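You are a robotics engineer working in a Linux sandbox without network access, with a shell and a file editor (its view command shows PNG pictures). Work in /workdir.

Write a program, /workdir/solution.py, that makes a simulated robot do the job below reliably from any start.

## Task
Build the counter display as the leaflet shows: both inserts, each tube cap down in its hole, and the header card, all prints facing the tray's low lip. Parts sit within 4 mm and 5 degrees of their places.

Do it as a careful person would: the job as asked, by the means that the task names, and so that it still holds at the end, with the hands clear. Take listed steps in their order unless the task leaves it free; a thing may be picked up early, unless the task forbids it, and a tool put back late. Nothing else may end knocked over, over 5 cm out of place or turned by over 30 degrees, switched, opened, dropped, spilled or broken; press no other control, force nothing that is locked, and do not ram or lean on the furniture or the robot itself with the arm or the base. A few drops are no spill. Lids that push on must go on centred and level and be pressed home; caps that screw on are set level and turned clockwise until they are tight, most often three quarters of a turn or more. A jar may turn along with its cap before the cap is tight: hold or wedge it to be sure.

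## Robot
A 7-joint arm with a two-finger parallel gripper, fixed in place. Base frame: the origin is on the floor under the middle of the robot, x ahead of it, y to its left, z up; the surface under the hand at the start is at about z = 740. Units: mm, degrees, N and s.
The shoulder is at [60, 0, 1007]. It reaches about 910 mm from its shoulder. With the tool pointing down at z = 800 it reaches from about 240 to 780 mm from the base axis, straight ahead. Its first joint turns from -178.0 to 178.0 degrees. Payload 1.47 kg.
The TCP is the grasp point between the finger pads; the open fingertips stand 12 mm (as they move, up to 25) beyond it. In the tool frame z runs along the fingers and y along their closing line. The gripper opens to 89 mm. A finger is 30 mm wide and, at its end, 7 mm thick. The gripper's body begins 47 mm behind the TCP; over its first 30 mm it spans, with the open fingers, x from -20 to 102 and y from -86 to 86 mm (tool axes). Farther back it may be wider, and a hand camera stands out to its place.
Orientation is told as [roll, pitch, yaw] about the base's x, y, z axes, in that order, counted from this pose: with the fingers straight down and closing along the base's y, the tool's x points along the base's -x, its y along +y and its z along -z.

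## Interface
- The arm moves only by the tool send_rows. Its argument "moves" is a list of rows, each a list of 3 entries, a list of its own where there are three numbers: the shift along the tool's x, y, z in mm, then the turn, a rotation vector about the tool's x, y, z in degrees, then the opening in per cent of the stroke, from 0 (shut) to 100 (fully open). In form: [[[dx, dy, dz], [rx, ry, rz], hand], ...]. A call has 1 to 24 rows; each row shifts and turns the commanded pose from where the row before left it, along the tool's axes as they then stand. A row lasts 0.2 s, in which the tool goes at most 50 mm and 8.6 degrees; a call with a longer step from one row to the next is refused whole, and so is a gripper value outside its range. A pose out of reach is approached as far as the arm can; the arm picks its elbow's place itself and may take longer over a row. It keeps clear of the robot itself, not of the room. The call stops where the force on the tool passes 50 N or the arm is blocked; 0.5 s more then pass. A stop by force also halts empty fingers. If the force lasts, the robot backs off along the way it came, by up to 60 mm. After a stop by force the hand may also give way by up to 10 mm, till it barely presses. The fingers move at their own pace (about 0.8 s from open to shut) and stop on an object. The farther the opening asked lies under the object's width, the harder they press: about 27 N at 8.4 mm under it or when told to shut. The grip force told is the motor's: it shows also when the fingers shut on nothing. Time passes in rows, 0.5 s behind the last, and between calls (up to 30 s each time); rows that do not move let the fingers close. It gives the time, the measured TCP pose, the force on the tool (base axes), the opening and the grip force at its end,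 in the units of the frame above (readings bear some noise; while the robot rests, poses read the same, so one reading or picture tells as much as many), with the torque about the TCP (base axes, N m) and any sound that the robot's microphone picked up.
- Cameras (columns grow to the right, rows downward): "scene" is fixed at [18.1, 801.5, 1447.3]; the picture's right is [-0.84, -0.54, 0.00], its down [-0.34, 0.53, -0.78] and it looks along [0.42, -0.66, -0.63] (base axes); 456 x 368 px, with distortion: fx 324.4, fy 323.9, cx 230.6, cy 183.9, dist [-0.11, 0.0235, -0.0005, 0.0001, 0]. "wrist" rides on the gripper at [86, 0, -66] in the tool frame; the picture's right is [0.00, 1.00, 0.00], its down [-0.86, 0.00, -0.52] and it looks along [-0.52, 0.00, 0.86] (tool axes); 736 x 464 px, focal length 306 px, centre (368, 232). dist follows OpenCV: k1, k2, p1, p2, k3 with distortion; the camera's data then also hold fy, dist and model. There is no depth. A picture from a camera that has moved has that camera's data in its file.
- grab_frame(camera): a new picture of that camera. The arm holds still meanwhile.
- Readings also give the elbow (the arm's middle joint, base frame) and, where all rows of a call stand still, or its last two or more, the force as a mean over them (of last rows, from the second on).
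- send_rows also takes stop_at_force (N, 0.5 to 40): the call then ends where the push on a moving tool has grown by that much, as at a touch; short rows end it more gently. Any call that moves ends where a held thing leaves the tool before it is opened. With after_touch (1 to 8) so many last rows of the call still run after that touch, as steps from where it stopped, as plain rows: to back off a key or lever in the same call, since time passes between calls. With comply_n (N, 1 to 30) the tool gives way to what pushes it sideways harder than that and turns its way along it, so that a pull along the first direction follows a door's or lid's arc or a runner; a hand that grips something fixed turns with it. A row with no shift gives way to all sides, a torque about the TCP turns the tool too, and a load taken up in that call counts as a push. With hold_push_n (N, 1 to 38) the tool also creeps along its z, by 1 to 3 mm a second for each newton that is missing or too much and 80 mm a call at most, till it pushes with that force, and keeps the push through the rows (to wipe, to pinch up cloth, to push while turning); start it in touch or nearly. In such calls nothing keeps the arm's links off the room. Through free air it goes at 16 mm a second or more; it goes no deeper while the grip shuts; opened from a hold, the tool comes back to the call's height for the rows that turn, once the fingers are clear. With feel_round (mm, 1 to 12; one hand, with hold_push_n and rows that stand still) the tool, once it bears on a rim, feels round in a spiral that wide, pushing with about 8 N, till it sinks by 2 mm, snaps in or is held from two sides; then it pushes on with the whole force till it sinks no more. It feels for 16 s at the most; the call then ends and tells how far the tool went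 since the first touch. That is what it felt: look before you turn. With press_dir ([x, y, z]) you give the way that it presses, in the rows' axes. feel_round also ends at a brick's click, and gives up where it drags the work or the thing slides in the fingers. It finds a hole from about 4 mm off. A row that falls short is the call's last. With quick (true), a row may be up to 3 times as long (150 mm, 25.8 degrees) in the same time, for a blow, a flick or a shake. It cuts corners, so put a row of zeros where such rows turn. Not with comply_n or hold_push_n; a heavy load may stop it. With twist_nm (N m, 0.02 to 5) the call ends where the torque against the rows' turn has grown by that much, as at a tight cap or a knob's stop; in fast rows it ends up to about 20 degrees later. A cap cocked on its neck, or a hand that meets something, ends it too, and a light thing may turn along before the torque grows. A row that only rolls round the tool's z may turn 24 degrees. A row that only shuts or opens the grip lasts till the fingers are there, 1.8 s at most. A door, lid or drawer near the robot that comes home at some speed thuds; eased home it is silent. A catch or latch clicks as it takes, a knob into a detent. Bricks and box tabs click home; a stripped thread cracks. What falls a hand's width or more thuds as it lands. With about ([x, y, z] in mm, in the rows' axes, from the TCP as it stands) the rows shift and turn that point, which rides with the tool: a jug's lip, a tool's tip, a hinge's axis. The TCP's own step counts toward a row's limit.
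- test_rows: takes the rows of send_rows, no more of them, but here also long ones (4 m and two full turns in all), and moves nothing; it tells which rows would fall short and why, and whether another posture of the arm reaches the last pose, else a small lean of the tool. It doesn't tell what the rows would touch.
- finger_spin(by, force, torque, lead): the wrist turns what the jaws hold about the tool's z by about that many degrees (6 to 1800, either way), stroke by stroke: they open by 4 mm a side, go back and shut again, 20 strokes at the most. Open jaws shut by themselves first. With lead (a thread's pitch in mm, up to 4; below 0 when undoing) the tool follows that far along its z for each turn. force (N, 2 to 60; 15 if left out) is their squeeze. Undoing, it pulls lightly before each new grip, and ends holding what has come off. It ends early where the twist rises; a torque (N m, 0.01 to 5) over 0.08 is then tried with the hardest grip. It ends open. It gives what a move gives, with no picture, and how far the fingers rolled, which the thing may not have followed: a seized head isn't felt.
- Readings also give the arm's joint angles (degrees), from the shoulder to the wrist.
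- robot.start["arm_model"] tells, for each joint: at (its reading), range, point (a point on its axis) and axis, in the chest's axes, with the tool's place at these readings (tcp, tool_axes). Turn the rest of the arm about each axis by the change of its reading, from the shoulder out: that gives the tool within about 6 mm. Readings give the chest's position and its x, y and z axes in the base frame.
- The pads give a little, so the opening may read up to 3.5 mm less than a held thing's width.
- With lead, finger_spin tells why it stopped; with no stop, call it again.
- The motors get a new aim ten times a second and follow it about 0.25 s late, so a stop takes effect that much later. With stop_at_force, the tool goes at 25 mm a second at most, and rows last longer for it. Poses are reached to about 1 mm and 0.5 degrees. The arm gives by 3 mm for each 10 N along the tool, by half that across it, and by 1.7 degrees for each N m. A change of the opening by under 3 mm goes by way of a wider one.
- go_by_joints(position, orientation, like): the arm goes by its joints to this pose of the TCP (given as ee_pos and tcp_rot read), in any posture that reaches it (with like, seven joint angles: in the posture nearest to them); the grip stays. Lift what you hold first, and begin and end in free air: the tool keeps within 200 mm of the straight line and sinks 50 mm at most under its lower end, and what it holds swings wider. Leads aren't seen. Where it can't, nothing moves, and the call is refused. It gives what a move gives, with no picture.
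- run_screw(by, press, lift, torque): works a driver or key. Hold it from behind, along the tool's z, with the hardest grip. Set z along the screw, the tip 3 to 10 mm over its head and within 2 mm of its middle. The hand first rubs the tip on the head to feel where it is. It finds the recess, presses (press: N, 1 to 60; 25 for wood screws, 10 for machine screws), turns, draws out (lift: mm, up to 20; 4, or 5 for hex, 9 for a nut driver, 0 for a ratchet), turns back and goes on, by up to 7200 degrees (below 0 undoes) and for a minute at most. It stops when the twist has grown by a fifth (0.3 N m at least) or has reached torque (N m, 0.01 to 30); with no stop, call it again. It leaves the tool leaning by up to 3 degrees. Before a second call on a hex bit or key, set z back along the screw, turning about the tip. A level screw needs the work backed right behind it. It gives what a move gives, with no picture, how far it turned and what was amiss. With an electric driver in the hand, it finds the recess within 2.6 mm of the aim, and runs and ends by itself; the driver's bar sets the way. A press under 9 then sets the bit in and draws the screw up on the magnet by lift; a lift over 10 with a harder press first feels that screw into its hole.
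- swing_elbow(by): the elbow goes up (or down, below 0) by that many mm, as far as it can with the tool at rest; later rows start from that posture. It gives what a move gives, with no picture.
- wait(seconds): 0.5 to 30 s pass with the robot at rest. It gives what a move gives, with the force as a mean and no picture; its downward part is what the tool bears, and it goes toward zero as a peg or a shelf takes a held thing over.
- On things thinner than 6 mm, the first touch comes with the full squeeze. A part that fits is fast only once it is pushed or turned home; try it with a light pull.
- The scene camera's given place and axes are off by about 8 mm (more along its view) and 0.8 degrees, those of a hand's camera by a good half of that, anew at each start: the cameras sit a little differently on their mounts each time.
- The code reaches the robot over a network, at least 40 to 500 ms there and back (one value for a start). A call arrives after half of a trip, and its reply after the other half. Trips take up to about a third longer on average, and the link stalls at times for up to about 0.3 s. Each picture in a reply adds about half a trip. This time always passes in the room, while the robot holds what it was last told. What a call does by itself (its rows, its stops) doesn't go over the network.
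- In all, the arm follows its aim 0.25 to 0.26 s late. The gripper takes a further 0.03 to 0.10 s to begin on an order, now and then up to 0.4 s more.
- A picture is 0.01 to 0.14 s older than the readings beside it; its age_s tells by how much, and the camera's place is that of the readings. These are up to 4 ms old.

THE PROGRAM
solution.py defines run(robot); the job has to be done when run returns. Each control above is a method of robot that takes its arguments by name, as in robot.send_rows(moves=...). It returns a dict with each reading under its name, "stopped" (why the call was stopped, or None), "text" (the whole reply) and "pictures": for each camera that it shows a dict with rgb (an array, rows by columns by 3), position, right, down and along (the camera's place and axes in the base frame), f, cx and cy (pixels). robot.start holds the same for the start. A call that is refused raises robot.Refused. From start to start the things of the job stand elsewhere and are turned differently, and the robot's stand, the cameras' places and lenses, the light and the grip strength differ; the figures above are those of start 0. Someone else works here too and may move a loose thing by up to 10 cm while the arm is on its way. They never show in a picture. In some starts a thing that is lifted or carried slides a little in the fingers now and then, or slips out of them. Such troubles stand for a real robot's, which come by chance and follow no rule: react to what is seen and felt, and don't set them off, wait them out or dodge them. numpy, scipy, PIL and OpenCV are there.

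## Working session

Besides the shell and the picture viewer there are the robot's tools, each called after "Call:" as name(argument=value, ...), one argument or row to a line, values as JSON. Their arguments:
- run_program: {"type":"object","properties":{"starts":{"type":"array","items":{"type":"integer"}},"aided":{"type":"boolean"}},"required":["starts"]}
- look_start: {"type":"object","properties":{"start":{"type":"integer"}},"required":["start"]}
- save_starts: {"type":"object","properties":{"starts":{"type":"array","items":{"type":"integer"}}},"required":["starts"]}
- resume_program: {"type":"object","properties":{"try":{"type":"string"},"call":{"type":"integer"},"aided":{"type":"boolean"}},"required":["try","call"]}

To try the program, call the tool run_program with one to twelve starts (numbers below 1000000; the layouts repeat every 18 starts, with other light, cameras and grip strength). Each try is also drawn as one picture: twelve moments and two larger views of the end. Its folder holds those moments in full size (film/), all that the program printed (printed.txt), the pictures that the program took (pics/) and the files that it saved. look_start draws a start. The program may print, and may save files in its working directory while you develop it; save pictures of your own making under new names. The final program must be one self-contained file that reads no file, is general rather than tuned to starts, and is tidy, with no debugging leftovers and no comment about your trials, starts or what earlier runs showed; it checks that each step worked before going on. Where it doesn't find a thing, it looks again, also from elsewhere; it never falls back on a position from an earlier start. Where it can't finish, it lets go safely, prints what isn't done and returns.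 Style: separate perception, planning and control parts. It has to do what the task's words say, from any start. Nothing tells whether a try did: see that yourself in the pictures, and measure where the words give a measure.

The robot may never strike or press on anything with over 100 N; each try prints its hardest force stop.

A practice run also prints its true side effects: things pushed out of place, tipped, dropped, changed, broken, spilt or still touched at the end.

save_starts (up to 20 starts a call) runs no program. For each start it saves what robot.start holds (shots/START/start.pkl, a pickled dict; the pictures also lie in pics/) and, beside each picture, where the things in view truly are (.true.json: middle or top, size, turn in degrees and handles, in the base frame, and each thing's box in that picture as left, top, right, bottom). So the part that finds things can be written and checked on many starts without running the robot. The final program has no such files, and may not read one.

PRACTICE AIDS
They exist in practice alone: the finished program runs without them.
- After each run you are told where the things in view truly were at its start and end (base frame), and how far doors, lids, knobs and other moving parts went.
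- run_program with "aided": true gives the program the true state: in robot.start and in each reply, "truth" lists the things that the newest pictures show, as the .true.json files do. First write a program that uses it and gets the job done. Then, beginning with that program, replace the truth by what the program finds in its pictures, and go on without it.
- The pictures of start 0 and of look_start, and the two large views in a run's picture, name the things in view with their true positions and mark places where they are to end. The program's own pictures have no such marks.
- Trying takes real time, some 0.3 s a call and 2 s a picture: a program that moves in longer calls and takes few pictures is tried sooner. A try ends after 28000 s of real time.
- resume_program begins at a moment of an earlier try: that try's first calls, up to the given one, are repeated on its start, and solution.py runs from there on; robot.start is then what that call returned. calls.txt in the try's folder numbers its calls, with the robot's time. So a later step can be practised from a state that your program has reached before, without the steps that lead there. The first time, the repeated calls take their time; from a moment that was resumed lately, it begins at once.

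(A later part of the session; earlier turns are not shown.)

Call:
run_program(
  starts=[122,124,125,126,129,130,131,132,133,134],
  aided=true,
)

```text
start 122: the program ran to its end; ended at 1249 s after 725 calls; force stops 0; side effects: none; picture: runs/044_start122/film.png
truly, at the start (base frame, mm): display tray middle [599.0, 227.0, 759.0], turned 177.0 degrees; tall display insert middle [662.0, 442.0, 767.0], turned -102.0 degrees; low display insert middle [544.0, 454.0, 756.0], turned -94.0 degrees; header card middle [633.0, -45.0, 848.0], turned -91.0 degrees; body cream travel tube middle [491.0, 629.0, 748.0], turned -103.0 degrees; body cream travel tube middle [439.0, -46.0, 748.0], turned -91.0 degrees; foot balm travel tube middle [432.0, 424.0, 748.0], turned -93.0 degrees; foot balm travel tube middle [499.0, -254.0, 748.0], turned -111.0 degrees; foot balm travel tube middle [479.0, 83.0, 748.0], turned -50.0 degrees; hand cream travel tube middle [387.0, 504.0, 748.0], turned -106.0 degrees; hand cream travel tube middle [466.0, -148.0, 748.0], turned -120.0 degrees; hand cream travel tube middle [395.0, 225.0, 748.0], turned -97.0 degrees; slotted block middle [636.0, -45.0, 757.0], turned -91.0 degrees
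truly, at the end (base frame, mm): display tray middle [598.0, 226.0, 759.0], turned 177.0 degrees; tall display insert middle [596.0, 203.0, 771.0], turned -4.0 degrees; low display insert middle [599.0, 260.0, 760.0], turned 177.0 degrees; header card middle [596.0, 165.0, 844.0], turned 177.0 degrees; body cream travel tube middle [667.0, 196.0, 830.0], turned 177.0 degrees; body cream travel tube middle [619.0, 200.0, 830.0], turned 177.0 degrees; foot balm travel tube middle [573.0, 204.0, 830.0], turned 176.0 degrees; foot balm travel tube middle [669.0, 256.0, 808.0], turned 177.0 degrees; foot balm travel tube middle [525.0, 208.0, 830.0], turned 177.0 degrees; hand cream travel tube middle [576.0, 261.0, 808.0], turned 177.0 degrees; hand cream travel tube middle [622.0, 259.0, 808.0], turned 177.0 degrees; hand cream travel tube middle [529.0, 264.0, 808.0], turned 177.0 degrees; display leaflet middle [860.0, 319.0, 873.0], turned -100.0 degrees; slotted block middle [636.0, -46.0, 757.0], turned -92.0 degrees
[] troubles 3 finds 3 misfits 0
calls 725 pics 86 sim 1249 real 875 cpu 129  END card [2.6, 0.0, 2.0] rest [3.8, 1.0, 0.0]

start 124: the program ran to its end; ended at 1881 s after 737 calls; force stops 0; side effects: none; picture: runs/044_start124/film.png
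truly, at the start (base frame, mm): display tray middle [678.0, -25.0, 759.0], turned 3.0 degrees; tall display insert middle [671.0, 323.0, 767.0], turned -98.0 degrees; low display insert middle [573.0, 309.0, 756.0], turned -82.0 degrees; header card middle [684.0, -211.0, 848.0], turned -73.0 degrees; body cream travel tube middle [440.0, 426.0, 748.0], turned -66.0 degrees; body cream travel tube middle [432.0, -179.0, 748.0], turned -83.0 degrees; foot balm travel tube middle [431.0, 282.0, 748.0], turned -86.0 degrees; foot balm travel tube middle [547.0, -367.0, 748.0], turned -60.0 degrees; foot balm travel tube middle [473.0, -45.0, 748.0], turned -46.0 degrees; hand cream travel tube middle [459.0, 350.0, 748.0], turned -92.0 degrees; hand cream travel tube middle [562.0, -163.0, 748.0], turned -117.0 degrees; hand cream travel tube middle [563.0, 91.0, 748.0], turned -74.0 degrees; slotted block middle [687.0, -211.0, 757.0], turned -73.0 degrees
truly, at the end (base frame, mm): display tray middle [679.0, -25.0, 759.0], turned 3.0 degrees; tall display insert middle [678.0, 1.0, 771.0], turned -177.0 degrees; low display insert middle [681.0, -56.0, 760.0], turned -177.0 degrees; header card middle [634.0, -9.0, 869.0], turned 3.0 degrees; body cream travel tube middle [655.0, 0.0, 830.0], turned 4.0 degrees; body cream travel tube middle [608.0, -3.0, 830.0], turned 3.0 degrees; foot balm travel tube middle [748.0, 5.0, 830.0], turned 3.0 degrees; foot balm travel tube middle [611.0, -60.0, 808.0], turned 3.0 degrees; foot balm travel tube middle [702.0, 3.0, 830.0], turned 5.0 degrees; hand cream travel tube middle [752.0, -51.0, 808.0], turned 3.0 degrees; hand cream travel tube middle [657.0, -58.0, 808.0], turned 3.0 degrees; hand cream travel tube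 middle [705.0, -55.0, 808.0], turned 0.0 degrees; display leaflet middle [901.0, 223.0, 873.0], turned -88.0 degrees; slotted block middle [687.0, -211.0, 757.0], turned -73.0 degrees
['Stopped: could not place the card: there is no free way for the arm. Not done: card.'] troubles 51 finds 4 misfits 0
calls 737 pics 90 sim 1881 real 1955 cpu 868  END card [68.7, 0.0, 21.0] rest [1.8, 3.0, 0.0]

start 125: the program ran to its end; ended at 985 s after 572 calls; force stops 0; side effects: none; picture: runs/044_start125/film.png
truly, at the start (base frame, mm): display tray middle [532.0, 38.0, 759.0], turned -10.0 degrees; tall display insert middle [703.0, 347.0, 767.0], turned -111.0 degrees; low display insert middle [749.0, 72.0, 756.0], turned 103.0 degrees; header card middle [722.0, -269.0, 848.0], turned -55.0 degrees; body cream travel tube middle [437.0, 436.0, 748.0], turned -83.0 degrees; body cream travel tube middle [456.0, -178.0, 748.0], turned -95.0 degrees; foot balm travel tube middle [553.0, 284.0, 748.0], turned -87.0 degrees; foot balm travel tube middle [438.0, -346.0, 748.0], turned -101.0 degrees; foot balm travel tube middle [429.0, -104.0, 748.0], turned -86.0 degrees; hand cream travel tube middle [432.0, 318.0, 748.0], turned -80.0 degrees; hand cream travel tube middle [571.0, -288.0, 748.0], turned -113.0 degrees; hand cream travel tube middle [572.0, 208.0, 748.0], turned -87.0 degrees
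truly, at the end (base frame, mm): display tray middle [534.0, 39.0, 759.0], turned -10.0 degrees; tall display insert middle [538.0, 64.0, 771.0], turned -9.0 degrees; low display insert middle [528.0, 9.0, 760.0], turned 171.0 degrees; header card middle [751.0, -86.0, 741.0], turned -46.0 degrees; body cream travel tube middle [515.0, 67.0, 830.0], turned -9.0 degrees; body cream travel tube middle [468.0, 76.0, 830.0], turned -9.0 degrees; foot balm travel tube middle [608.0, 53.0, 830.0], turned -10.0 degrees; foot balm travel tube middle [460.0, 19.0, 808.0], turned -9.0 degrees; foot balm travel tube middle [562.0, 60.0, 830.0], turned -9.0 degrees; hand cream travel tube middle [598.0, -2.0, 808.0], turned -9.0 degrees; hand cream travel tube middle [552.0, 5.0, 808.0], turned -9.0 degrees; hand cream travel tube middle [505.0, 12.0, 808.0], turned -9.0 degrees
['Stopped: there is no card that can be found and taken. Not done: card.'] troubles 2 finds 2 misfits 1
calls 572 pics 73 sim 985 real 607 cpu 73  END card [294.6, 36.0, 90.0] rest [2.0, 1.0, 0.0]

start 126: the program ran to its end; ended at 1385 s after 675 calls; force stops 0; side effects: none; picture: runs/044_start126/film.png
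truly, at the start (base frame, mm): display tray middle [526.0, 145.0, 759.0], turned 89.0 degrees; tall display insert middle [532.0, 418.0, 767.0], turned 97.0 degrees; low display insert middle [425.0, 373.0, 756.0], turned -92.0 degrees; header card middle [622.0, -160.0, 848.0], turned -130.0 degrees; body cream travel tube middle [368.0, 531.0, 748.0], turned -82.0 degrees; body cream travel tube middle [312.0, -141.0, 748.0], turned -85.0 degrees; foot balm travel tube middle [309.0, 340.0, 748.0], turned -90.0 degrees; foot balm travel tube middle [406.0, -322.0, 748.0], turned -64.0 degrees; foot balm travel tube middle [370.0, -8.0, 748.0], turned -85.0 degrees; hand cream travel tube middle [321.0, 442.0, 748.0], turned -92.0 degrees; hand cream travel tube middle [323.0, -220.0, 748.0], turned -78.0 degrees; hand cream travel tube middle [288.0, 200.0, 748.0], turned -103.0 degrees
truly, at the end (base frame, mm): display tray middle [526.0, 145.0, 759.0], turned 89.0 degrees; tall display insert middle [500.0, 146.0, 771.0], turned 89.0 degrees; low display insert middle [557.0, 144.0, 760.0], turned -92.0 degrees; header card middle [464.0, 147.0, 844.0], turned 89.0 degrees; body cream travel tube middle [500.0, 123.0, 830.0], turned 88.0 degrees; body cream travel tube middle [498.0, 74.0, 830.0], turned 89.0 degrees; foot balm travel tube middle [501.0, 216.0, 830.0], turned 88.0 degrees; foot balm travel tube middle [555.0, 74.0, 808.0], turned 88.0 degrees; foot balm travel tube middle [501.0, 169.0, 830.0], turned 89.0 degrees; hand cream travel tube middle [557.0, 167.0, 808.0], turned 88.0 degrees; hand cream travel tube middle [560.0, 216.0, 808.0], turned 88.0 degrees; hand cream travel tube middle [555.0, 122.0, 808.0], turned 88.0 degrees;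 display leaflet middle [749.0, 293.0, 873.0], turned -81.0 degrees
[] troubles 3 finds 4 misfits 0
calls 675 pics 87 sim 1385 real 996 cpu 167  END card [3.4, 0.0, 2.0] rest [2.1, 1.0, 0.0]

start 129: the program ran to its end; ended at 1330 s after 745 calls; force stops 0; side effects: none; picture: runs/044_start129/film.png
truly, at the start (base frame, mm): display tray middle [622.0, 218.0, 759.0], turned -79.0 degrees; tall display insert middle [711.0, 469.0, 767.0], turned -69.0 degrees; low display insert middle [572.0, 551.0, 756.0], turned 73.0 degrees; header card middle [753.0, -16.0, 848.0], turned -101.0 degrees; body cream travel tube middle [446.0, 608.0, 748.0], turned -98.0 degrees; body cream travel tube middle [496.0, -30.0, 748.0], turned -84.0 degrees; foot balm travel tube middle [430.0, 430.0, 748.0], turned -105.0 degrees; foot balm travel tube middle [472.0, -212.0, 748.0], turned -100.0 degrees; foot balm travel tube middle [500.0, 49.0, 748.0], turned -103.0 degrees; hand cream travel tube middle [429.0, 507.0, 748.0], turned -76.0 degrees; hand cream travel tube middle [443.0, -111.0, 748.0], turned -72.0 degrees; hand cream travel tube middle [434.0, 312.0, 748.0], turned -61.0 degrees
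truly, at the end (base frame, mm): display tray middle [617.0, 217.0, 759.0], turned -81.0 degrees; tall display insert middle [641.0, 221.0, 771.0], turned -82.0 degrees; low display insert middle [586.0, 213.0, 760.0], turned -82.0 degrees; header card middle [708.0, 98.0, 804.0], turned -117.0 degrees; body cream travel tube middle [631.0, 290.0, 830.0], turned -82.0 degrees; body cream travel tube middle [638.0, 245.0, 830.0], turned -82.0 degrees; foot balm travel tube middle [645.0, 198.0, 830.0], turned -82.0 degrees; foot balm travel tube middle [576.0, 283.0, 808.0], turned -82.0 degrees; foot balm travel tube middle [644.0, 153.0, 831.0], turned -95.0 degrees; hand cream travel tube middle [583.0, 237.0, 808.0], turned -82.0 degrees; hand cream travel tube middle [590.0, 190.0, 808.0], turned -82.0 degrees; hand cream travel tube middle [595.0, 143.0, 808.0], turned -82.0 degrees
['Stopped: there is no card that can be found and taken. Not done: card.'] troubles 4 finds 4 misfits 0
calls 745 pics 108 sim 1330 real 967 cpu 172  END card [138.3, 36.0, 51.0] rest [9.2, 14.0, 10.0]

start 130: the program ran to its end; ended at 1254 s after 752 calls; force stops 0; side effects: none; picture: runs/044_start130/film.png
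truly, at the start (base frame, mm): display tray middle [552.0, 208.0, 759.0], turned 101.0 degrees; tall display insert middle [565.0, 435.0, 767.0], turned -92.0 degrees; low display insert middle [485.0, 445.0, 756.0], turned -91.0 degrees; header card middle [614.0, -45.0, 848.0], turned -85.0 degrees; body cream travel tube middle [353.0, 565.0, 748.0], turned -103.0 degrees; body cream travel tube middle [484.0, -3.0, 748.0], turned -77.0 degrees; foot balm travel tube middle [378.0, 375.0, 748.0], turned -94.0 degrees; foot balm travel tube middle [431.0, -253.0, 748.0], turned -79.0 degrees; foot balm travel tube middle [334.0, 58.0, 748.0], turned -100.0 degrees; hand cream travel tube middle [362.0, 470.0, 748.0], turned -94.0 degrees; hand cream travel tube middle [444.0, -94.0, 748.0], turned -115.0 degrees; hand cream travel tube middle [349.0, 228.0, 748.0], turned -74.0 degrees; slotted block middle [617.0, -45.0, 757.0], turned -85.0 degrees
truly, at the end (base frame, mm): display tray middle [552.0, 207.0, 759.0], turned 101.0 degrees; tall display insert middle [528.0, 203.0, 771.0], turned -79.0 degrees; low display insert middle [583.0, 213.0, 760.0], turned -79.0 degrees; header card middle [492.0, 195.0, 844.0], turned 101.0 degrees; body cream travel tube middle [532.0, 180.0, 830.0], turned 101.0 degrees; body cream travel tube middle [540.0, 134.0, 830.0], turned 101.0 degrees; foot balm travel tube middle [513.0, 272.0, 830.0], turned 101.0 degrees; foot balm travel tube middle [596.0, 144.0, 808.0], turned 101.0 degrees; foot balm travel tube middle [523.0, 225.0, 830.0], turned 101.0 degrees; hand cream travel tube middle [570.0, 282.0, 808.0], turned 101.0 degrees; hand cream travel tube middle [578.0, 236.0, 808.0], turned 101.0 degrees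; hand cream travel tube middle [588.0, 189.0, 808.0], turned 101.0 degrees; display leaflet middle [789.0, 350.0, 873.0], turned -84.0 degrees
[] troubles 4 finds 4 misfits 3
calls 752 pics 95 sim 1254 real 866 cpu 103  END card [2.5, 0.0, 2.0] rest [1.3, 0.0, 0.0]

start 131: the program ran to its end; ended at 862 s after 579 calls; force stops 0; side effects: none; picture: runs/044_start131/film.png
truly, at the start (base frame, mm): display tray middle [498.0, 141.0, 759.0], turned -28.0 degrees; tall display insert middle [578.0, 474.0, 767.0], turned -84.0 degrees; low display insert middle [476.0, 383.0, 756.0], turned -96.0 degrees; header card middle [494.0, -116.0, 848.0], turned -90.0 degrees; body cream travel tube middle [369.0, 535.0, 748.0], turned -96.0 degrees; body cream travel tube middle [366.0, -88.0, 748.0], turned -85.0 degrees; foot balm travel tube middle [363.0, 383.0, 748.0], turned -87.0 degrees; foot balm travel tube middle [427.0, -285.0, 748.0], turned -108.0 degrees; foot balm travel tube middle [361.0, -9.0, 748.0], turned -95.0 degrees; hand cream travel tube middle [345.0, 464.0, 748.0], turned -104.0 degrees; hand cream travel tube middle [352.0, -198.0, 748.0], turned -92.0 degrees; hand cream travel tube middle [338.0, 295.0, 748.0], turned -110.0 degrees
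truly, at the end (base frame, mm): display tray middle [499.0, 143.0, 759.0], turned -28.0 degrees; tall display insert middle [512.0, 165.0, 771.0], turned -28.0 degrees; low display insert middle [486.0, 116.0, 760.0], turned 152.0 degrees; header card middle [542.0, 313.0, 741.0], turned -26.0 degrees; body cream travel tube middle [491.0, 175.0, 830.0], turned -28.0 degrees; body cream travel tube middle [450.0, 199.0, 830.0], turned -28.0 degrees; foot balm travel tube middle [573.0, 133.0, 830.0], turned -28.0 degrees; foot balm travel tube middle [424.0, 149.0, 808.0], turned -28.0 degrees; foot balm travel tube middle [531.0, 154.0, 830.0], turned -28.0 degrees; hand cream travel tube middle [549.0, 82.0, 808.0], turned -28.0 degrees; hand cream travel tube middle [507.0, 104.0, 808.0], turned -28.0 degrees; hand cream travel tube middle [466.0, 127.0, 808.0], turned -28.0 degrees; slotted block middle [496.0, -116.0, 757.0], turned -90.0 degrees
[] troubles 1 finds 0 misfits 0
calls 579 pics 71 sim 862 real 592 cpu 80  END card [157.5, 2.0, 90.0] rest [2.5, 0.0, 0.0]

start 132: the program ran to its end; ended at 1262 s after 664 calls; force stops 0; side effects: none; picture: runs/044_start132/film.png
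truly, at the start (base frame, mm): display tray middle [559.0, 149.0, 759.0], turned -112.0 degrees; tall display insert middle [601.0, 387.0, 767.0], turned 115.0 degrees; low display insert middle [464.0, 401.0, 756.0], turned -105.0 degrees; header card middle [464.0, -135.0, 848.0], turned -90.0 degrees; body cream travel tube middle [432.0, 573.0, 748.0], turned -88.0 degrees; body cream travel tube middle [346.0, -87.0, 748.0], turned -99.0 degrees; foot balm travel tube middle [318.0, 378.0, 748.0], turned -97.0 degrees; foot balm travel tube middle [348.0, -266.0, 748.0], turned -90.0 degrees; foot balm travel tube middle [326.0, 96.0, 748.0], turned -121.0 degrees; hand cream travel tube middle [322.0, 469.0, 748.0], turned -77.0 degrees; hand cream travel tube middle [359.0, -182.0, 748.0], turned -92.0 degrees; hand cream travel tube middle [317.0, 218.0, 748.0], turned -105.0 degrees
truly, at the end (base frame, mm): display tray middle [559.0, 149.0, 759.0], turned -112.0 degrees; tall display insert middle [584.0, 140.0, 771.0], turned 68.0 degrees; low display insert middle [532.0, 161.0, 760.0], turned -112.0 degrees; header card middle [614.0, 128.0, 844.0], turned -112.0 degrees; body cream travel tube middle [611.0, 206.0, 830.0], turned -112.0 degrees; body cream travel tube middle [592.0, 162.0, 830.0], turned -112.0 degrees; foot balm travel tube middle [574.0, 119.0, 830.0], turned -112.0 degrees; foot balm travel tube middle [559.0, 227.0, 808.0], turned -112.0 degrees; foot balm travel tube middle [557.0, 75.0, 830.0], turned -112.0 degrees; hand cream travel tube middle [540.0, 184.0, 808.0], turned -112.0 degrees; hand cream travel tube middle [522.0, 140.0, 808.0], turned -112.0 degrees; hand cream travel tube middle [505.0, 96.0, 808.0],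 turned -112.0 degrees; display leaflet middle [805.0, 280.0, 873.0], turned -89.0 degrees
[] troubles 3 finds 3 misfits 0
calls 664 pics 82 sim 1262 real 907 cpu 156  END card [1.1, 0.0, 0.0] rest [2.7, 0.0, 0.0]

start 133: the program ran to its end; ended at 1215 s after 711 calls; force stops 0; side effects: none; picture: runs/044_start133/film.png
truly, at the start (base frame, mm): display tray middle [526.0, 82.0, 759.0], turned 164.0 degrees; tall display insert middle [601.0, 305.0, 767.0], turned -88.0 degrees; low display insert middle [554.0, 538.0, 756.0], turned 98.0 degrees; header card middle [716.0, -153.0, 848.0], turned -91.0 degrees; body cream travel tube middle [405.0, 515.0, 748.0], turned -86.0 degrees; body cream travel tube middle [434.0, -144.0, 748.0], turned -82.0 degrees; foot balm travel tube middle [424.0, 338.0, 748.0], turned -84.0 degrees; foot balm travel tube middle [431.0, -293.0, 748.0], turned -89.0 degrees; foot balm travel tube middle [404.0, -64.0, 748.0], turned -96.0 degrees; hand cream travel tube middle [412.0, 424.0, 748.0], turned -87.0 degrees; hand cream travel tube middle [414.0, -231.0, 748.0], turned -92.0 degrees; hand cream travel tube middle [444.0, 235.0, 748.0], turned -90.0 degrees
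truly, at the end (base frame, mm): display tray middle [527.0, 81.0, 759.0], turned 164.0 degrees; tall display insert middle [520.0, 56.0, 771.0], turned 164.0 degrees; low display insert middle [536.0, 109.0, 760.0], turned 164.0 degrees; header card middle [509.0, 23.0, 844.0], turned 164.0 degrees; body cream travel tube middle [588.0, 36.0, 830.0], turned 164.0 degrees; body cream travel tube middle [542.0, 49.0, 830.0], turned 164.0 degrees; foot balm travel tube middle [497.0, 63.0, 830.0], turned 164.0 degrees; foot balm travel tube middle [604.0, 90.0, 808.0], turned 164.0 degrees; foot balm travel tube middle [452.0, 75.0, 830.0], turned 164.0 degrees; hand cream travel tube middle [514.0, 115.0, 808.0], turned 164.0 degrees; hand cream travel tube middle [559.0, 103.0, 808.0], turned 164.0 degrees; hand cream travel tube middle [469.0, 128.0, 808.0], turned 164.0 degrees; slotted block middle [720.0, -154.0, 757.0], turned -91.0 degrees
[] troubles 5 finds 5 misfits 0
calls 711 pics 94 sim 1215 real 904 cpu 159  END card [2.4, 0.0, 1.0] rest [2.7, 0.0, 0.0]

start 134: the program ran to its end; ended at 1297 s after 793 calls; force stops 0; side effects: none; picture: runs/044_start134/film.png
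truly, at the start (base frame, mm): display tray middle [660.0, 84.0, 759.0], turned 88.0 degrees; tall display insert middle [740.0, 408.0, 767.0], turned 88.0 degrees; low display insert middle [650.0, 321.0, 756.0], turned 99.0 degrees; header card middle [717.0, -153.0, 848.0], turned -83.0 degrees; body cream travel tube middle [571.0, 477.0, 748.0], turned -106.0 degrees; body cream travel tube middle [554.0, -135.0, 748.0], turned -97.0 degrees; foot balm travel tube middle [506.0, 339.0, 748.0], turned -94.0 degrees; foot balm travel tube middle [504.0, -318.0, 748.0], turned -116.0 degrees; foot balm travel tube middle [516.0, 63.0, 748.0], turned -91.0 degrees; hand cream travel tube middle [509.0, 400.0, 748.0], turned -92.0 degrees; hand cream travel tube middle [592.0, -217.0, 748.0], turned -60.0 degrees; hand cream travel tube middle [508.0, 213.0, 748.0], turned -118.0 degrees; slotted block middle [720.0, -153.0, 757.0], turned -83.0 degrees
truly, at the end (base frame, mm): display tray middle [658.0, 84.0, 759.0], turned 88.0 degrees; tall display insert middle [633.0, 85.0, 771.0], turned 88.0 degrees; low display insert middle [690.0, 83.0, 760.0], turned 88.0 degrees; header card middle [597.0, 87.0, 844.0], turned 88.0 degrees; body cream travel tube middle [633.0, 62.0, 830.0], turned 88.0 degrees; body cream travel tube middle [631.0, 15.0, 830.0], turned 88.0 degrees; foot balm travel tube middle [636.0, 155.0, 830.0], turned 88.0 degrees; foot balm travel tube middle [688.0, 11.0, 808.0], turned 88.0 degrees; foot balm travel tube middle [633.0, 109.0, 830.0], turned 88.0 degrees; hand cream travel tube middle [693.0, 154.0, 808.0], turned 88.0 degrees; hand cream travel tube middle [689.0, 60.0, 808.0], turned 88.0 degrees; hand cream travel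 tube middle [691.0, 106.0, 808.0], turned 88.0 degrees; slotted block middle [720.0, -153.0, 757.0], turned -83.0 degrees
[] troubles 2 finds 3 misfits 0
calls 793 pics 93 sim 1297 real 1000 cpu 176  END card [2.5, 0.0, 2.0] rest [1.9, 0.0, 0.0]
```

```bash
cd /workdir && ls dev dev/src && wc -l dev/src/*.py && cat dev/mk.sh && cat dev/cl.sh
```

```text
dev:
arm2.py
base.py
cal005.pkl
cd1.py
cd10.py
cd2.py
cd3.py
cd4.py
cd5.py
cd6.py
cd7.py
cd8.py
cd9.py
cdall.sh
cl.sh
col.py
col2.py
crop.py
crops.py
debug.py
drops.py
ed.py
endchk.py
final_v7.py
fk0.py
geo.py
kin.py
leaf.py
leaf2.py
leaf3.py
lg.sh
margins.py
meas.py
mk.sh
mont.py
pt.py
sheet.py
show.py
show2.py
slips.py
slips2.py
src
src_v0
src_v1
src_v2
src_v3
src_v4
src_v5
src_v6
src_v7
t.py
t1.py
t10.py
t11.py
t12.py
t13.py
t14.py
t15.py
t16.py
t17.py
t2.py
t3.py
t5.py
t6.py
t7.py
t8.py
t9.py

dev/src:
a_head.py
b_parts.py
c_see.py
d_stock.py
e_plan.py
f_control.py
g_scout.py
h_job.py
    95 dev/src/a_head.py
   270 dev/src/b_parts.py
   384 dev/src/c_see.py
   133 dev/src/d_stock.py
   747 dev/src/e_plan.py
   132 dev/src/f_control.py
   248 dev/src/g_scout.py
   422 dev/src/h_job.py
  2431 total
#!/bin/sh
# mk.sh | mk.sh final | mk.sh resume RUNDIR K [END]
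cd /workdir; cat dev/src/*.py > solution.py; [ "$1" = final ] || cat dev/debug.py >> solution.py
if [ "$1" = resume ]; then echo "RESUME='/workdir/runs/$2/state$3.pk'; RESUME_END=${4:-11}" >> solution.py; grep "=== FILL $3 " runs/$2/log.txt; fi
python3 -m py_compile solution.py; python3 -m pyflakes solution.py 2>/dev/null | head; rm -rf __pycache__
[ -n "$DROPS" ] && echo "DROPS=$DROPS" >> solution.py; true
#!/bin/sh
# card part of the log
for d in /workdir/runs/$1; do echo "#### $d"; awk '/=== FILL 10/{p=1} p' $d/log.txt | grep -E "${2:-fell|found|take|took|DRAG|hold|enter|confirm|Stopped|TROUBLE (the|it)|stop:.*row [1-9]:|Error|SHORT}" | grep -v "no room" | cut -c1-${W:-150}; done
```

```bash
cd /workdir && W=170 dev/cl.sh '044_start131' | head -80
```

```text
#### /workdir/runs/044_start131
 542   800 take card upright [ 493.9 -116.5  848.3] -> built [526.7 194.  844.4] top cost 10/0/12
 553   819   hold p064 True 0.96 [-1.  -0.2  0.  -0.1  0.   0. ] err [-0.2 -0.2  0.8  0.2] tilt 2 w 2.7
 554   820   took w 2.7
 558   827   fell [([542.0, 313.0, 741.0], -26.0, 90)] block [ 497.2 -116.4  757.4] tray [499.3 142.  759.4]
 558   827   TROUBLE the arm was stopped
 578   858   confirm True err [ -12.3 -112.4  103.2   -1.2] tilt 90
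```

```bash
cd /workdir && cat dev/src/h_job.py
```

```text
# ======================================================================================
# The job
# ======================================================================================

ATTEMPTS, SQUEEZE, SLIDE = 24, 10.0, 12.0
CRIMP_TAPER = 0.25
ENTRY_OFFSETS = ((0, 0), (0, 0), (1, 0), (-1, 0), (0, 1), (0, -1))
SLOT_OFFSETS = [(0, across) for across in (0, 0.6, -0.6, 0, 1.2, -1.2, 1.8, -1.8)]


class Job(Scout):
    """Leads through the steps."""

    def __init__(self, robot):
        super().__init__(robot)
        self.places, self.jostled = [], set()
        self.gap = 0.0

    def build(self):
        self.persist("find all parts", self.take_stock)
        self.persist("feel the table", self.touch_table)
        self.persist("measure the tray", self.calibrate)
        self.places = display_places(self.planner, self.the("tray"), {kind: self.the(kind) for kind in INSERT_HEIGHTS})
        self.persist("make room for the display", self.make_room)
        for place in self.places:
            self.fill(place)

    def fill(self, place):
        self.persist(f"place the {place.kind}", lambda: self.advance(place))
        place.done = True

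    def undone(self):
        return [place.kind for place in self.places if not place.done] or ["everything"]

    def withdraw(self):
        """Sets down what is still held, and lifts the hand clear."""
        arm = self.arm
        try:
            self.persist("set the part down", self.put_away)
        except Unfinished:
            arm.probe(raised(arm.pose, self.eye.table - arm.pose[2, 3]))
            arm.grip(arm.width + 20)
        arm.probe(raised(arm.pose, max(20, self.eye.table + SURVEY_HEIGHT - arm.pose[2, 3])), step=15, force=10)

    def put_away(self):
        if self.move is not None:
            self.aim([])
            self.set_down()
        return True

    def persist(self, purpose, step):
        """Repeats a step till it tells that its purpose is met, and backs out of any trouble on the way."""
        trouble = None
        for _ in range(ATTEMPTS):
            try:
                if trouble is not None:
                    self.back_out(trouble)
                    trouble = None
                if step():
                    return
            except Trouble as latest:
                trouble = latest
        raise Unfinished(f"could not {purpose}" + (f": {trouble}" if trouble else ""))

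    def back_out(self, trouble):
        """Lifts the hand clear and notes what has left it. Frees it if things have to be sought, as after a bump."""
        arm = self.arm
        arm.rest()
        dropped = self.move is not None and not self.holds()
        if dropped:
            arm.grip(self.move.grasp.release)
            thing, thing.pose, self.move = self.move.thing, arm.pose @ self.move.grasp.hold, None
            self.jostled |= self.tubes_near(arm.pose[:3, 3], 110)
            if thing.kind == "card" and np.linalg.norm((thing.pose - self.places[-1].pose)[:2, 3]) < 25:
                self.places[-1].part, thing.pose, thing.rest = thing, self.places[-1].pose, "built"
            else:
                self.miss(thing, arm.pose)
        if arm.pose[2, 3] < self.eye.table + 200:
            arm.probe(raised(arm.pose, 50))
        bumped = isinstance(trouble, Bump) and not dropped and self.planner.ground is not None
        if (bumped or self.missed) and self.move is not None and self.move.thing.kind != "card":
            self.put_away()
        if bumped and self.move is None:
            self.survey(0)

    def miss(self, thing, near):
        """Notes that a thing has got away near a pose, and has to be sought on the table."""
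        thing.rest = thing.rest if thing.is_fallen_card else next(iter(thing.shape.rests))
        thing.pose = frame((*near[:2, 3], self.eye.table), heading(thing.pose)) @ thing.shape.rests[thing.rest].pose
        self.missed.add(thing)

    def tubes_near(self, point, distance):
        return {part for part in self.display() if part.is_tube and np.linalg.norm((part.middle - point)[:2]) < distance}

    # ---------------------------------------------------------------- choosing moves

    def make_room(self):
        """Lays a tube aside that could not be taken any more once the display has grown. Tells if there is none."""
        self.find_missed()
        if self.move is None:
            display = finished_display(self.planner, self.the("tray"))
            moves = (self.planner.clearing_move(thing, display) for thing in self.things if thing.is_tube)
            move = next(filter(None, moves), None)
            if move is None:
                return True
            self.take(move)
        self.aim([(0, self.move.target)])
        self.set_down()
        return False

    def advance(self, place):
        """Makes the next move of a part toward its place, or to where it can get another grasp. Tells if it is there."""
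        self.find_missed()
        if self.move is None and self.adopt(place):
            return self.confirm(place)
        if self.move is None and place.kind == "card":
            self.tidy(self.the("card"))
        if self.move is None:
            self.take(self.choose(place))
        target = self.move.target
        goals = sorted(place.goals(), key=lambda goal: apart(goal[1].pose, target.pose)[1])
        self.aim(goals if target.rest == "built" else [(0, target)])
        if self.move.target.rest == "built":
            self.seat(place)
            return self.confirm(place)
        self.set_down()
        return False

    def adopt(self, place):
        """Tells whether a place has its part; an insert may have dropped into it."""
        for insert in (thing for thing in self.things if thing.kind == place.kind and thing.kind in INSERT_HEIGHTS):
            if any(np.less(apart(goal.pose, insert.pose), (5, 6)).all() for _, goal in place.goals()):
                place.part, insert.pose, insert.rest = insert, place.pose, "built"
        return place.part is not None

    def choose(self, place):
        """The next move of the handiest part for a place."""
        parts = [thing for thing in self.things if thing.kind == place.kind and thing.rest != "built"]
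        parts.sort(key=lambda thing: np.linalg.norm(thing.middle - self.arm.pose[:3, 3]) + 1000 * (thing.rest == "lying"))
        goals = [] if place.kind == "card" and self.jostled else place.goals()
        moves = (self.planner.next_move(part, goals) for part in parts if part not in self.lost)
        move = next(filter(None, moves), None)
        if move is not None:
            return move
        lost = {part for part in parts if 0 < self.lost[part] < len(SEARCH_TURNS)}
        if lost:
            self.missed |= lost
            raise Trouble("it is lost")
        for part in (part for part in parts if part not in self.lost):
            station = self.planner.freeing(part, place.pose)
            if station is not None:
                self.drag(part, station)
                raise Trouble("there is no room to take it")
        raise Unfinished(f"there is no {place.kind} that can be found and taken")

    def drag(self, thing, station):
        arm = self.arm
        arm.grip(station.opening)
        self.travel(station.before)
        self.miss(thing, shifted(station.pose, station.way))
        arm.probe(raised(station.pose, -8), force=3)
        arm.drag(station.way, station.turn)

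    def tidy(self, card):
        """Straightens the tubes that dropped parts may have hit, before the card is in the way and once it no longer lies on them."""
        touched = self.tubes_near(card.middle, 150) if card.is_fallen_card else set()
        self.jostled |= touched
        while self.jostled and not touched:
            self.straighten(self.jostled.pop())

    def straighten(self, tube):
        """Turns a built tube back in its hole by pinching its crimp."""
        arm, station = self.arm, self.planner.pinching(tube)
        if station is not None:
            arm.grip(CRIMP_WIDTH + 6)
            self.travel(station.before)
            self.expect_display(self.look())
            station = self.planner.pinching(tube)
        if station is not None and not arm.probe(raised(station.pose, 2)):
            arm.settle(station.pose)
            arm.grip(0)
            arm.grip(22)
        arm.glide(raised(arm.aim, 30))

    def aim(self, targets):
        """Sends the held thing to the first of some targets that can be reached, or else back onto the table."""
        move = self.planner.redirected(self.move, itertools.chain(targets, self.planner.resting_places(self.move)))
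        if move is None:
            raise Unfinished(f"there is no place for the {self.move.thing.kind}")
        self.move = move

    # ---------------------------------------------------------------- taking and setting down

    def take(self, move):
        """Picks a thing up, after a last look at it."""
        arm, thing, grasp = self.arm, move.thing, move.grasp
        arm.grip(grasp.opening)
        self.travel(move.pick.before)
        self.expect(self.look(), thing)
        pose = thing.pose @ inverse(move.origin.pose) @ grasp.pose
        if apart(pose, grasp.pose)[0] > 8:
            raise Trouble(f"the {thing.kind} has shifted")
        arm.settle(shifted(pose, 0.7 * (arm.aim - grasp.pose)[:3, 3]))
        if not arm.probe(raised(pose, 2)):
            arm.settle(pose)
            arm.grip(0 if grasp.style == "anyhow" else grasp.width - SQUEEZE)
        as_planned = grasp.style == "anyhow" or thing.is_fallen_card or abs(arm.width - grasp.width) < 3.5
        if not as_planned or arm.opening > grasp.width or not self.holds():
            arm.grip(grasp.opening)
            self.missed.add(thing)
            raise Trouble(f"the fingers missed the {thing.kind}")
        self.move, move.origin, thing.rest = move, thing.at(thing.pose), "held"
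        self.missed.discard(thing)
        self.gap = arm.width
        if thing.kind == "card" and move.origin.rest == "upright":
            self.measure_hold(self.look(), GRIPPED)
        arm.glide(shifted(pose, move.pick.way))
        if thing.kind in INSERT_HEIGHTS:
            self.measure_hold(self.look())
        elif move.origin.is_fallen_card:
            self.measure_hold(self.look(), GRIPPED)

    def holds(self):
        """Whether something is between the fingers."""
        return self.arm.width > self.arm.opening + 1.5

    def measure_hold(self, view, freedom=None):
        """Corrects by a view how the thing sits in the fingers. Tells whether the view shows it there.

        A view hardly shows how far a tube has slid down, but the fingers then close on a thinner part.
        """
        thing, grasp = self.move.thing, self.move.grasp
        if not self.holds():
            raise Trouble(f"the {thing.kind} has left the fingers")
        dangling = thing.is_tube and grasp.style == "top"
        if dangling:
            grasp.hold, self.gap = grasp.hold @ frame((self.arm.width - self.gap) / CRIMP_TAPER * UP), self.arm.width
            thing.pose = self.arm.pose @ grasp.hold
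        if freedom is None:
            freedom = HANGING if thing.kind == "card" else DANGLING if dangling else BETWEEN_PADS
        pinch = self.arm.pose @ frame((0, 0, fingertip(grasp.width) - 5))
        if grasp.style == "top":
            pinch[:3, :3] = thing.pose[:3, :3]
        fit = self.eye.best_fit(view, thing, freedom, [np.zeros(6)], pivot=pinch)
        if fit.share < 0.7:
            shifts = np.linspace(-60, 60, 9) if thing.kind in INSERT_HEIGHTS else (-10, 0, 10)
            starts = [(x, 0, 0, 0, tilt, 0) for x in shifts for tilt in np.linspace(-24, 24, 7)]
            starts += [(*(-slide * grasp.hold[:3, 2]), 0, tilt, 0) for slide in (12, 24, 36, 48) for tilt in (-12, 0, 12)
                       if grasp.style != "top"]
            other = self.eye.best_fit(view, thing, freedom, starts, pivot=pinch)
            fit = other if other.share > fit.share + 0.1 else fit
        if fit.share > thing.shape.sure:
            thing.pose, grasp.hold = fit.thing.pose, inverse(self.arm.pose) @ fit.thing.pose
        return fit.share > thing.shape.sure

    def tool_pose(self, target):
        """The tool pose that puts the held thing at a target; it must be near the one for which the way was planned."""
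        pose = target.pose @ inverse(self.move.grasp.hold)
        distance, angle = apart(target.pose, self.move.target.pose)
        sway = apart(self.move.put.pose @ self.move.grasp.hold, self.move.target.pose)[1]
        if distance > 8 or angle + sway > 4:
            raise Trouble(f"the way of the {target.kind} has changed")
        return pose

    def set_down(self):
        """Lowers the held thing till it touches the table. One that is to stand is measured first."""
        arm, move = self.arm, self.move
        self.travel(move.put.before)
        measured = move.target.rest == "upright" and self.measure_hold(self.look())
        pose = self.tool_pose(move.target) if measured else move.put.pose
        arm.settle(raised(pose, max(12, arm.pose[2, 3] - pose[2, 3])))
        felt = not arm.probe(raised(pose, 10)) and arm.probe(raised(pose, -10), step=2.5, force=3)
        if not self.holds():
            raise Trouble(f"the {move.thing.kind} has left the fingers")
        if not felt and (measured or (move.thing.kind == "card" and move.target.rest == "upright")):
            raise self.blocked(move.target)
        self.let_go(move.target, move.put.way)
        if not felt or move.target.rest == "askew":
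            self.miss(move.thing, pose)

    def let_go(self, target, way):
        thing = self.move.thing
        self.arm.grip(self.move.grasp.release)
        thing.pose, thing.rest, self.move = target.pose, target.rest, None
        self.arm.glide(shifted(self.arm.aim, way))

    # ---------------------------------------------------------------- seating

    def seat(self, place):
        """Lowers the held part into its place, and tries again beside it where it meets the rim.

        If it never goes in, the tray may have been moved in a way that the held part hides, and has to be sought.
        """
        arm, move, is_card = self.arm, self.move, place.kind == "card"
        enter = {"tall insert": self.enter_well, "low insert": self.enter_tipped,
                 "card": self.enter_slot}.get(place.kind, self.enter_hole)
        hover = shifted(move.put.pose, move.put.way - 7 * place.pose[:3, 1] * is_card)
        self.travel(move.put.before)
        for across in SLOT_OFFSETS if is_card else ENTRY_OFFSETS:
            if apart(arm.aim, hover)[0] > 3:
                arm.glide(raised(arm.aim, hover[2, 3] - arm.aim[2, 3]))
                arm.settle(hover)
            view = self.look()
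            if not self.measure_hold(view) and not is_card:
                break
            self.expect_display(view)
            target = min((goal for _, goal in place.goals()), key=lambda goal: apart(goal.pose, move.target.pose)[1])
            if enter(place, shifted(self.tool_pose(target), place.pose[:3, :2] @ across)):
                place.part = move.thing
                self.let_go(place.goals()[0][1], move.put.way)
                return
            if move.thing.is_tube:
                self.feel_hang(place)
        else:
            self.missed.add(self.the("tray"))
        self.aim([])
        raise Trouble("it does not go in")

    def feel_hang(self, place):
        """Learns how low the held tube hangs in the fingers from where it has met the rim or the floor."""
        grasp = self.move.grasp
        part = self.arm.pose @ grasp.hold
        lowest = placed(part, self.move.thing.shape.corners)[:, 2].min()
        error = min(place.pose[2, 3] + np.array([0, place.depth]) - lowest, key=abs)
        if abs(error) < 10:
            grasp.hold = inverse(self.arm.pose) @ raised(part, error)

    def dips(self, entry, within, mark=None):
        """Leads the tool down to a pose at which the held part, or a mark on it, is just over a rim, and then just past it.

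        Tells whether nothing was in the way.
        """
        arm = self.arm
        arm.settle(raised(entry, max(6, arm.pose[2, 3] - entry[2, 3])))
        if arm.probe(entry):
            return False
        free = arm.pinpoint(entry, entry @ self.move.grasp.hold if mark is None else mark, within)
        arm.settle(raised(arm.aim, -4.5))
        return arm.rest() - free < 2.4

    def bottoms(self, pose, early=3.0, late=3.0):
        """Pushes down. Tells whether the tool comes to rest at a pose, or at most so much earlier or later."""
        return 4 < self.arm.probe(raised(pose, -late - 4), step=3, force=3) < 4 + late + early

    def enter_well(self, place, pose):
        """The tall insert goes down a little ahead of its place, clear of the wall behind it, and then back."""
        ahead = shifted(pose, -4 * place.pose[:3, 1])
        if not self.dips(raised(ahead, place.depth + 2), (0.4, 1)) or self.arm.probe(raised(ahead, 4)) > 4:
            return False
        self.arm.settle(raised(pose, 4))
        return self.bottoms(pose)

    def enter_tipped(self, place, pose):
        """The low insert goes down as far as the fingers allow, and nudges the tall one home to get room at the lip."""
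        arm, back = self.arm, place.pose[:3, 1]
        parting = self.planner.parting(self.move.thing, pose, self.move.grasp)
        if parting is None:
            return False
        ahead, home, loose = (shifted(parting.pose, distance * back) for distance in (-1.5, 3.1, 2.3))
        arm.settle(shifted(ahead, parting.way), parting.before)
        if arm.probe(ahead) > 2:
            return False
        arm.settle(home)
        arm.pinpoint(loose, loose @ self.move.grasp.hold, (0.4, 0.5))
        return True

    def enter_hole(self, place, pose):
        """A tube goes straight down."""
        return self.dips(raised(pose, place.depth + 2), (0.4, 0.4)) and self.bottoms(pose, SLIDE)

    def enter_slot(self, place, pose):
        """The card goes in with the lower corner on the camera's side first, and is set level in the slot."""
        arm, hold = self.arm, self.move.grasp.hold
        corner = pose @ leading_corner(hold)
        along = corner[:3, 0]
        start = (0, 0, place.depth + 1.5) - 4 * along
        if not self.dips(shifted(tipped(pose, hold, CARD_TIP), start), (1, 0.2), shifted(corner, start)):
            return False
        arm.settle(shifted(arm.aim, 5 * along))
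        if arm.probe(raised(arm.aim, -12), step=3):
            return False
        arm.settle(raised(pose, place.depth - 12))
        return self.bottoms(pose, place.depth - 16, 6)

    def confirm(self, place):
        """Tells whether a part that was let go sits in its place. One that does not has to be sought."""
        part = place.part
        seated = part.kind != "low insert" or self.press_home(part)
        view = self.look()
        self.expect_display(view)
        if part.kind == "card":
            seated = self.refit(view, part, IN_SLOT) or any(self.refit(other, part, IN_SLOT) for other in self.look_around(part.middle))
        else:
            seated &= fills_hole(view, part) if part.is_tube else self.refit(view, part, NESTED)
        if not seated:
            place.part = None
            self.miss(part, place.pose)
        return seated

    def press_home(self, insert):
        """Presses on an insert's top with the fingertips. Tells whether it feels flat on the tray's floor."""
        self.arm.grip(20)
        top = insert.pose[:3, 3] + INSERT_HEIGHTS[insert.kind] * UP
        yaws = sorted(heading(insert.pose) + np.array([0, 180]), key=lambda yaw: abs(wrapped(yaw - heading(self.arm.pose))))
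        station = next(filter(None, (self.planner.touch_station(top, yaw, self.arm.opening) for yaw in yaws)), None)
        if station is None:
            return True
        self.travel(station.before)
        flat = self.bottoms(station.pose)
        self.arm.glide(raised(station.pose, 60))
        return flat


def run(robot):
    job = Job(robot)
    try:
        job.build()
    except Unfinished as reason:
        print(f"Stopped: {reason}. Not done: {', '.join(job.undone())}.")
    job.withdraw()
```

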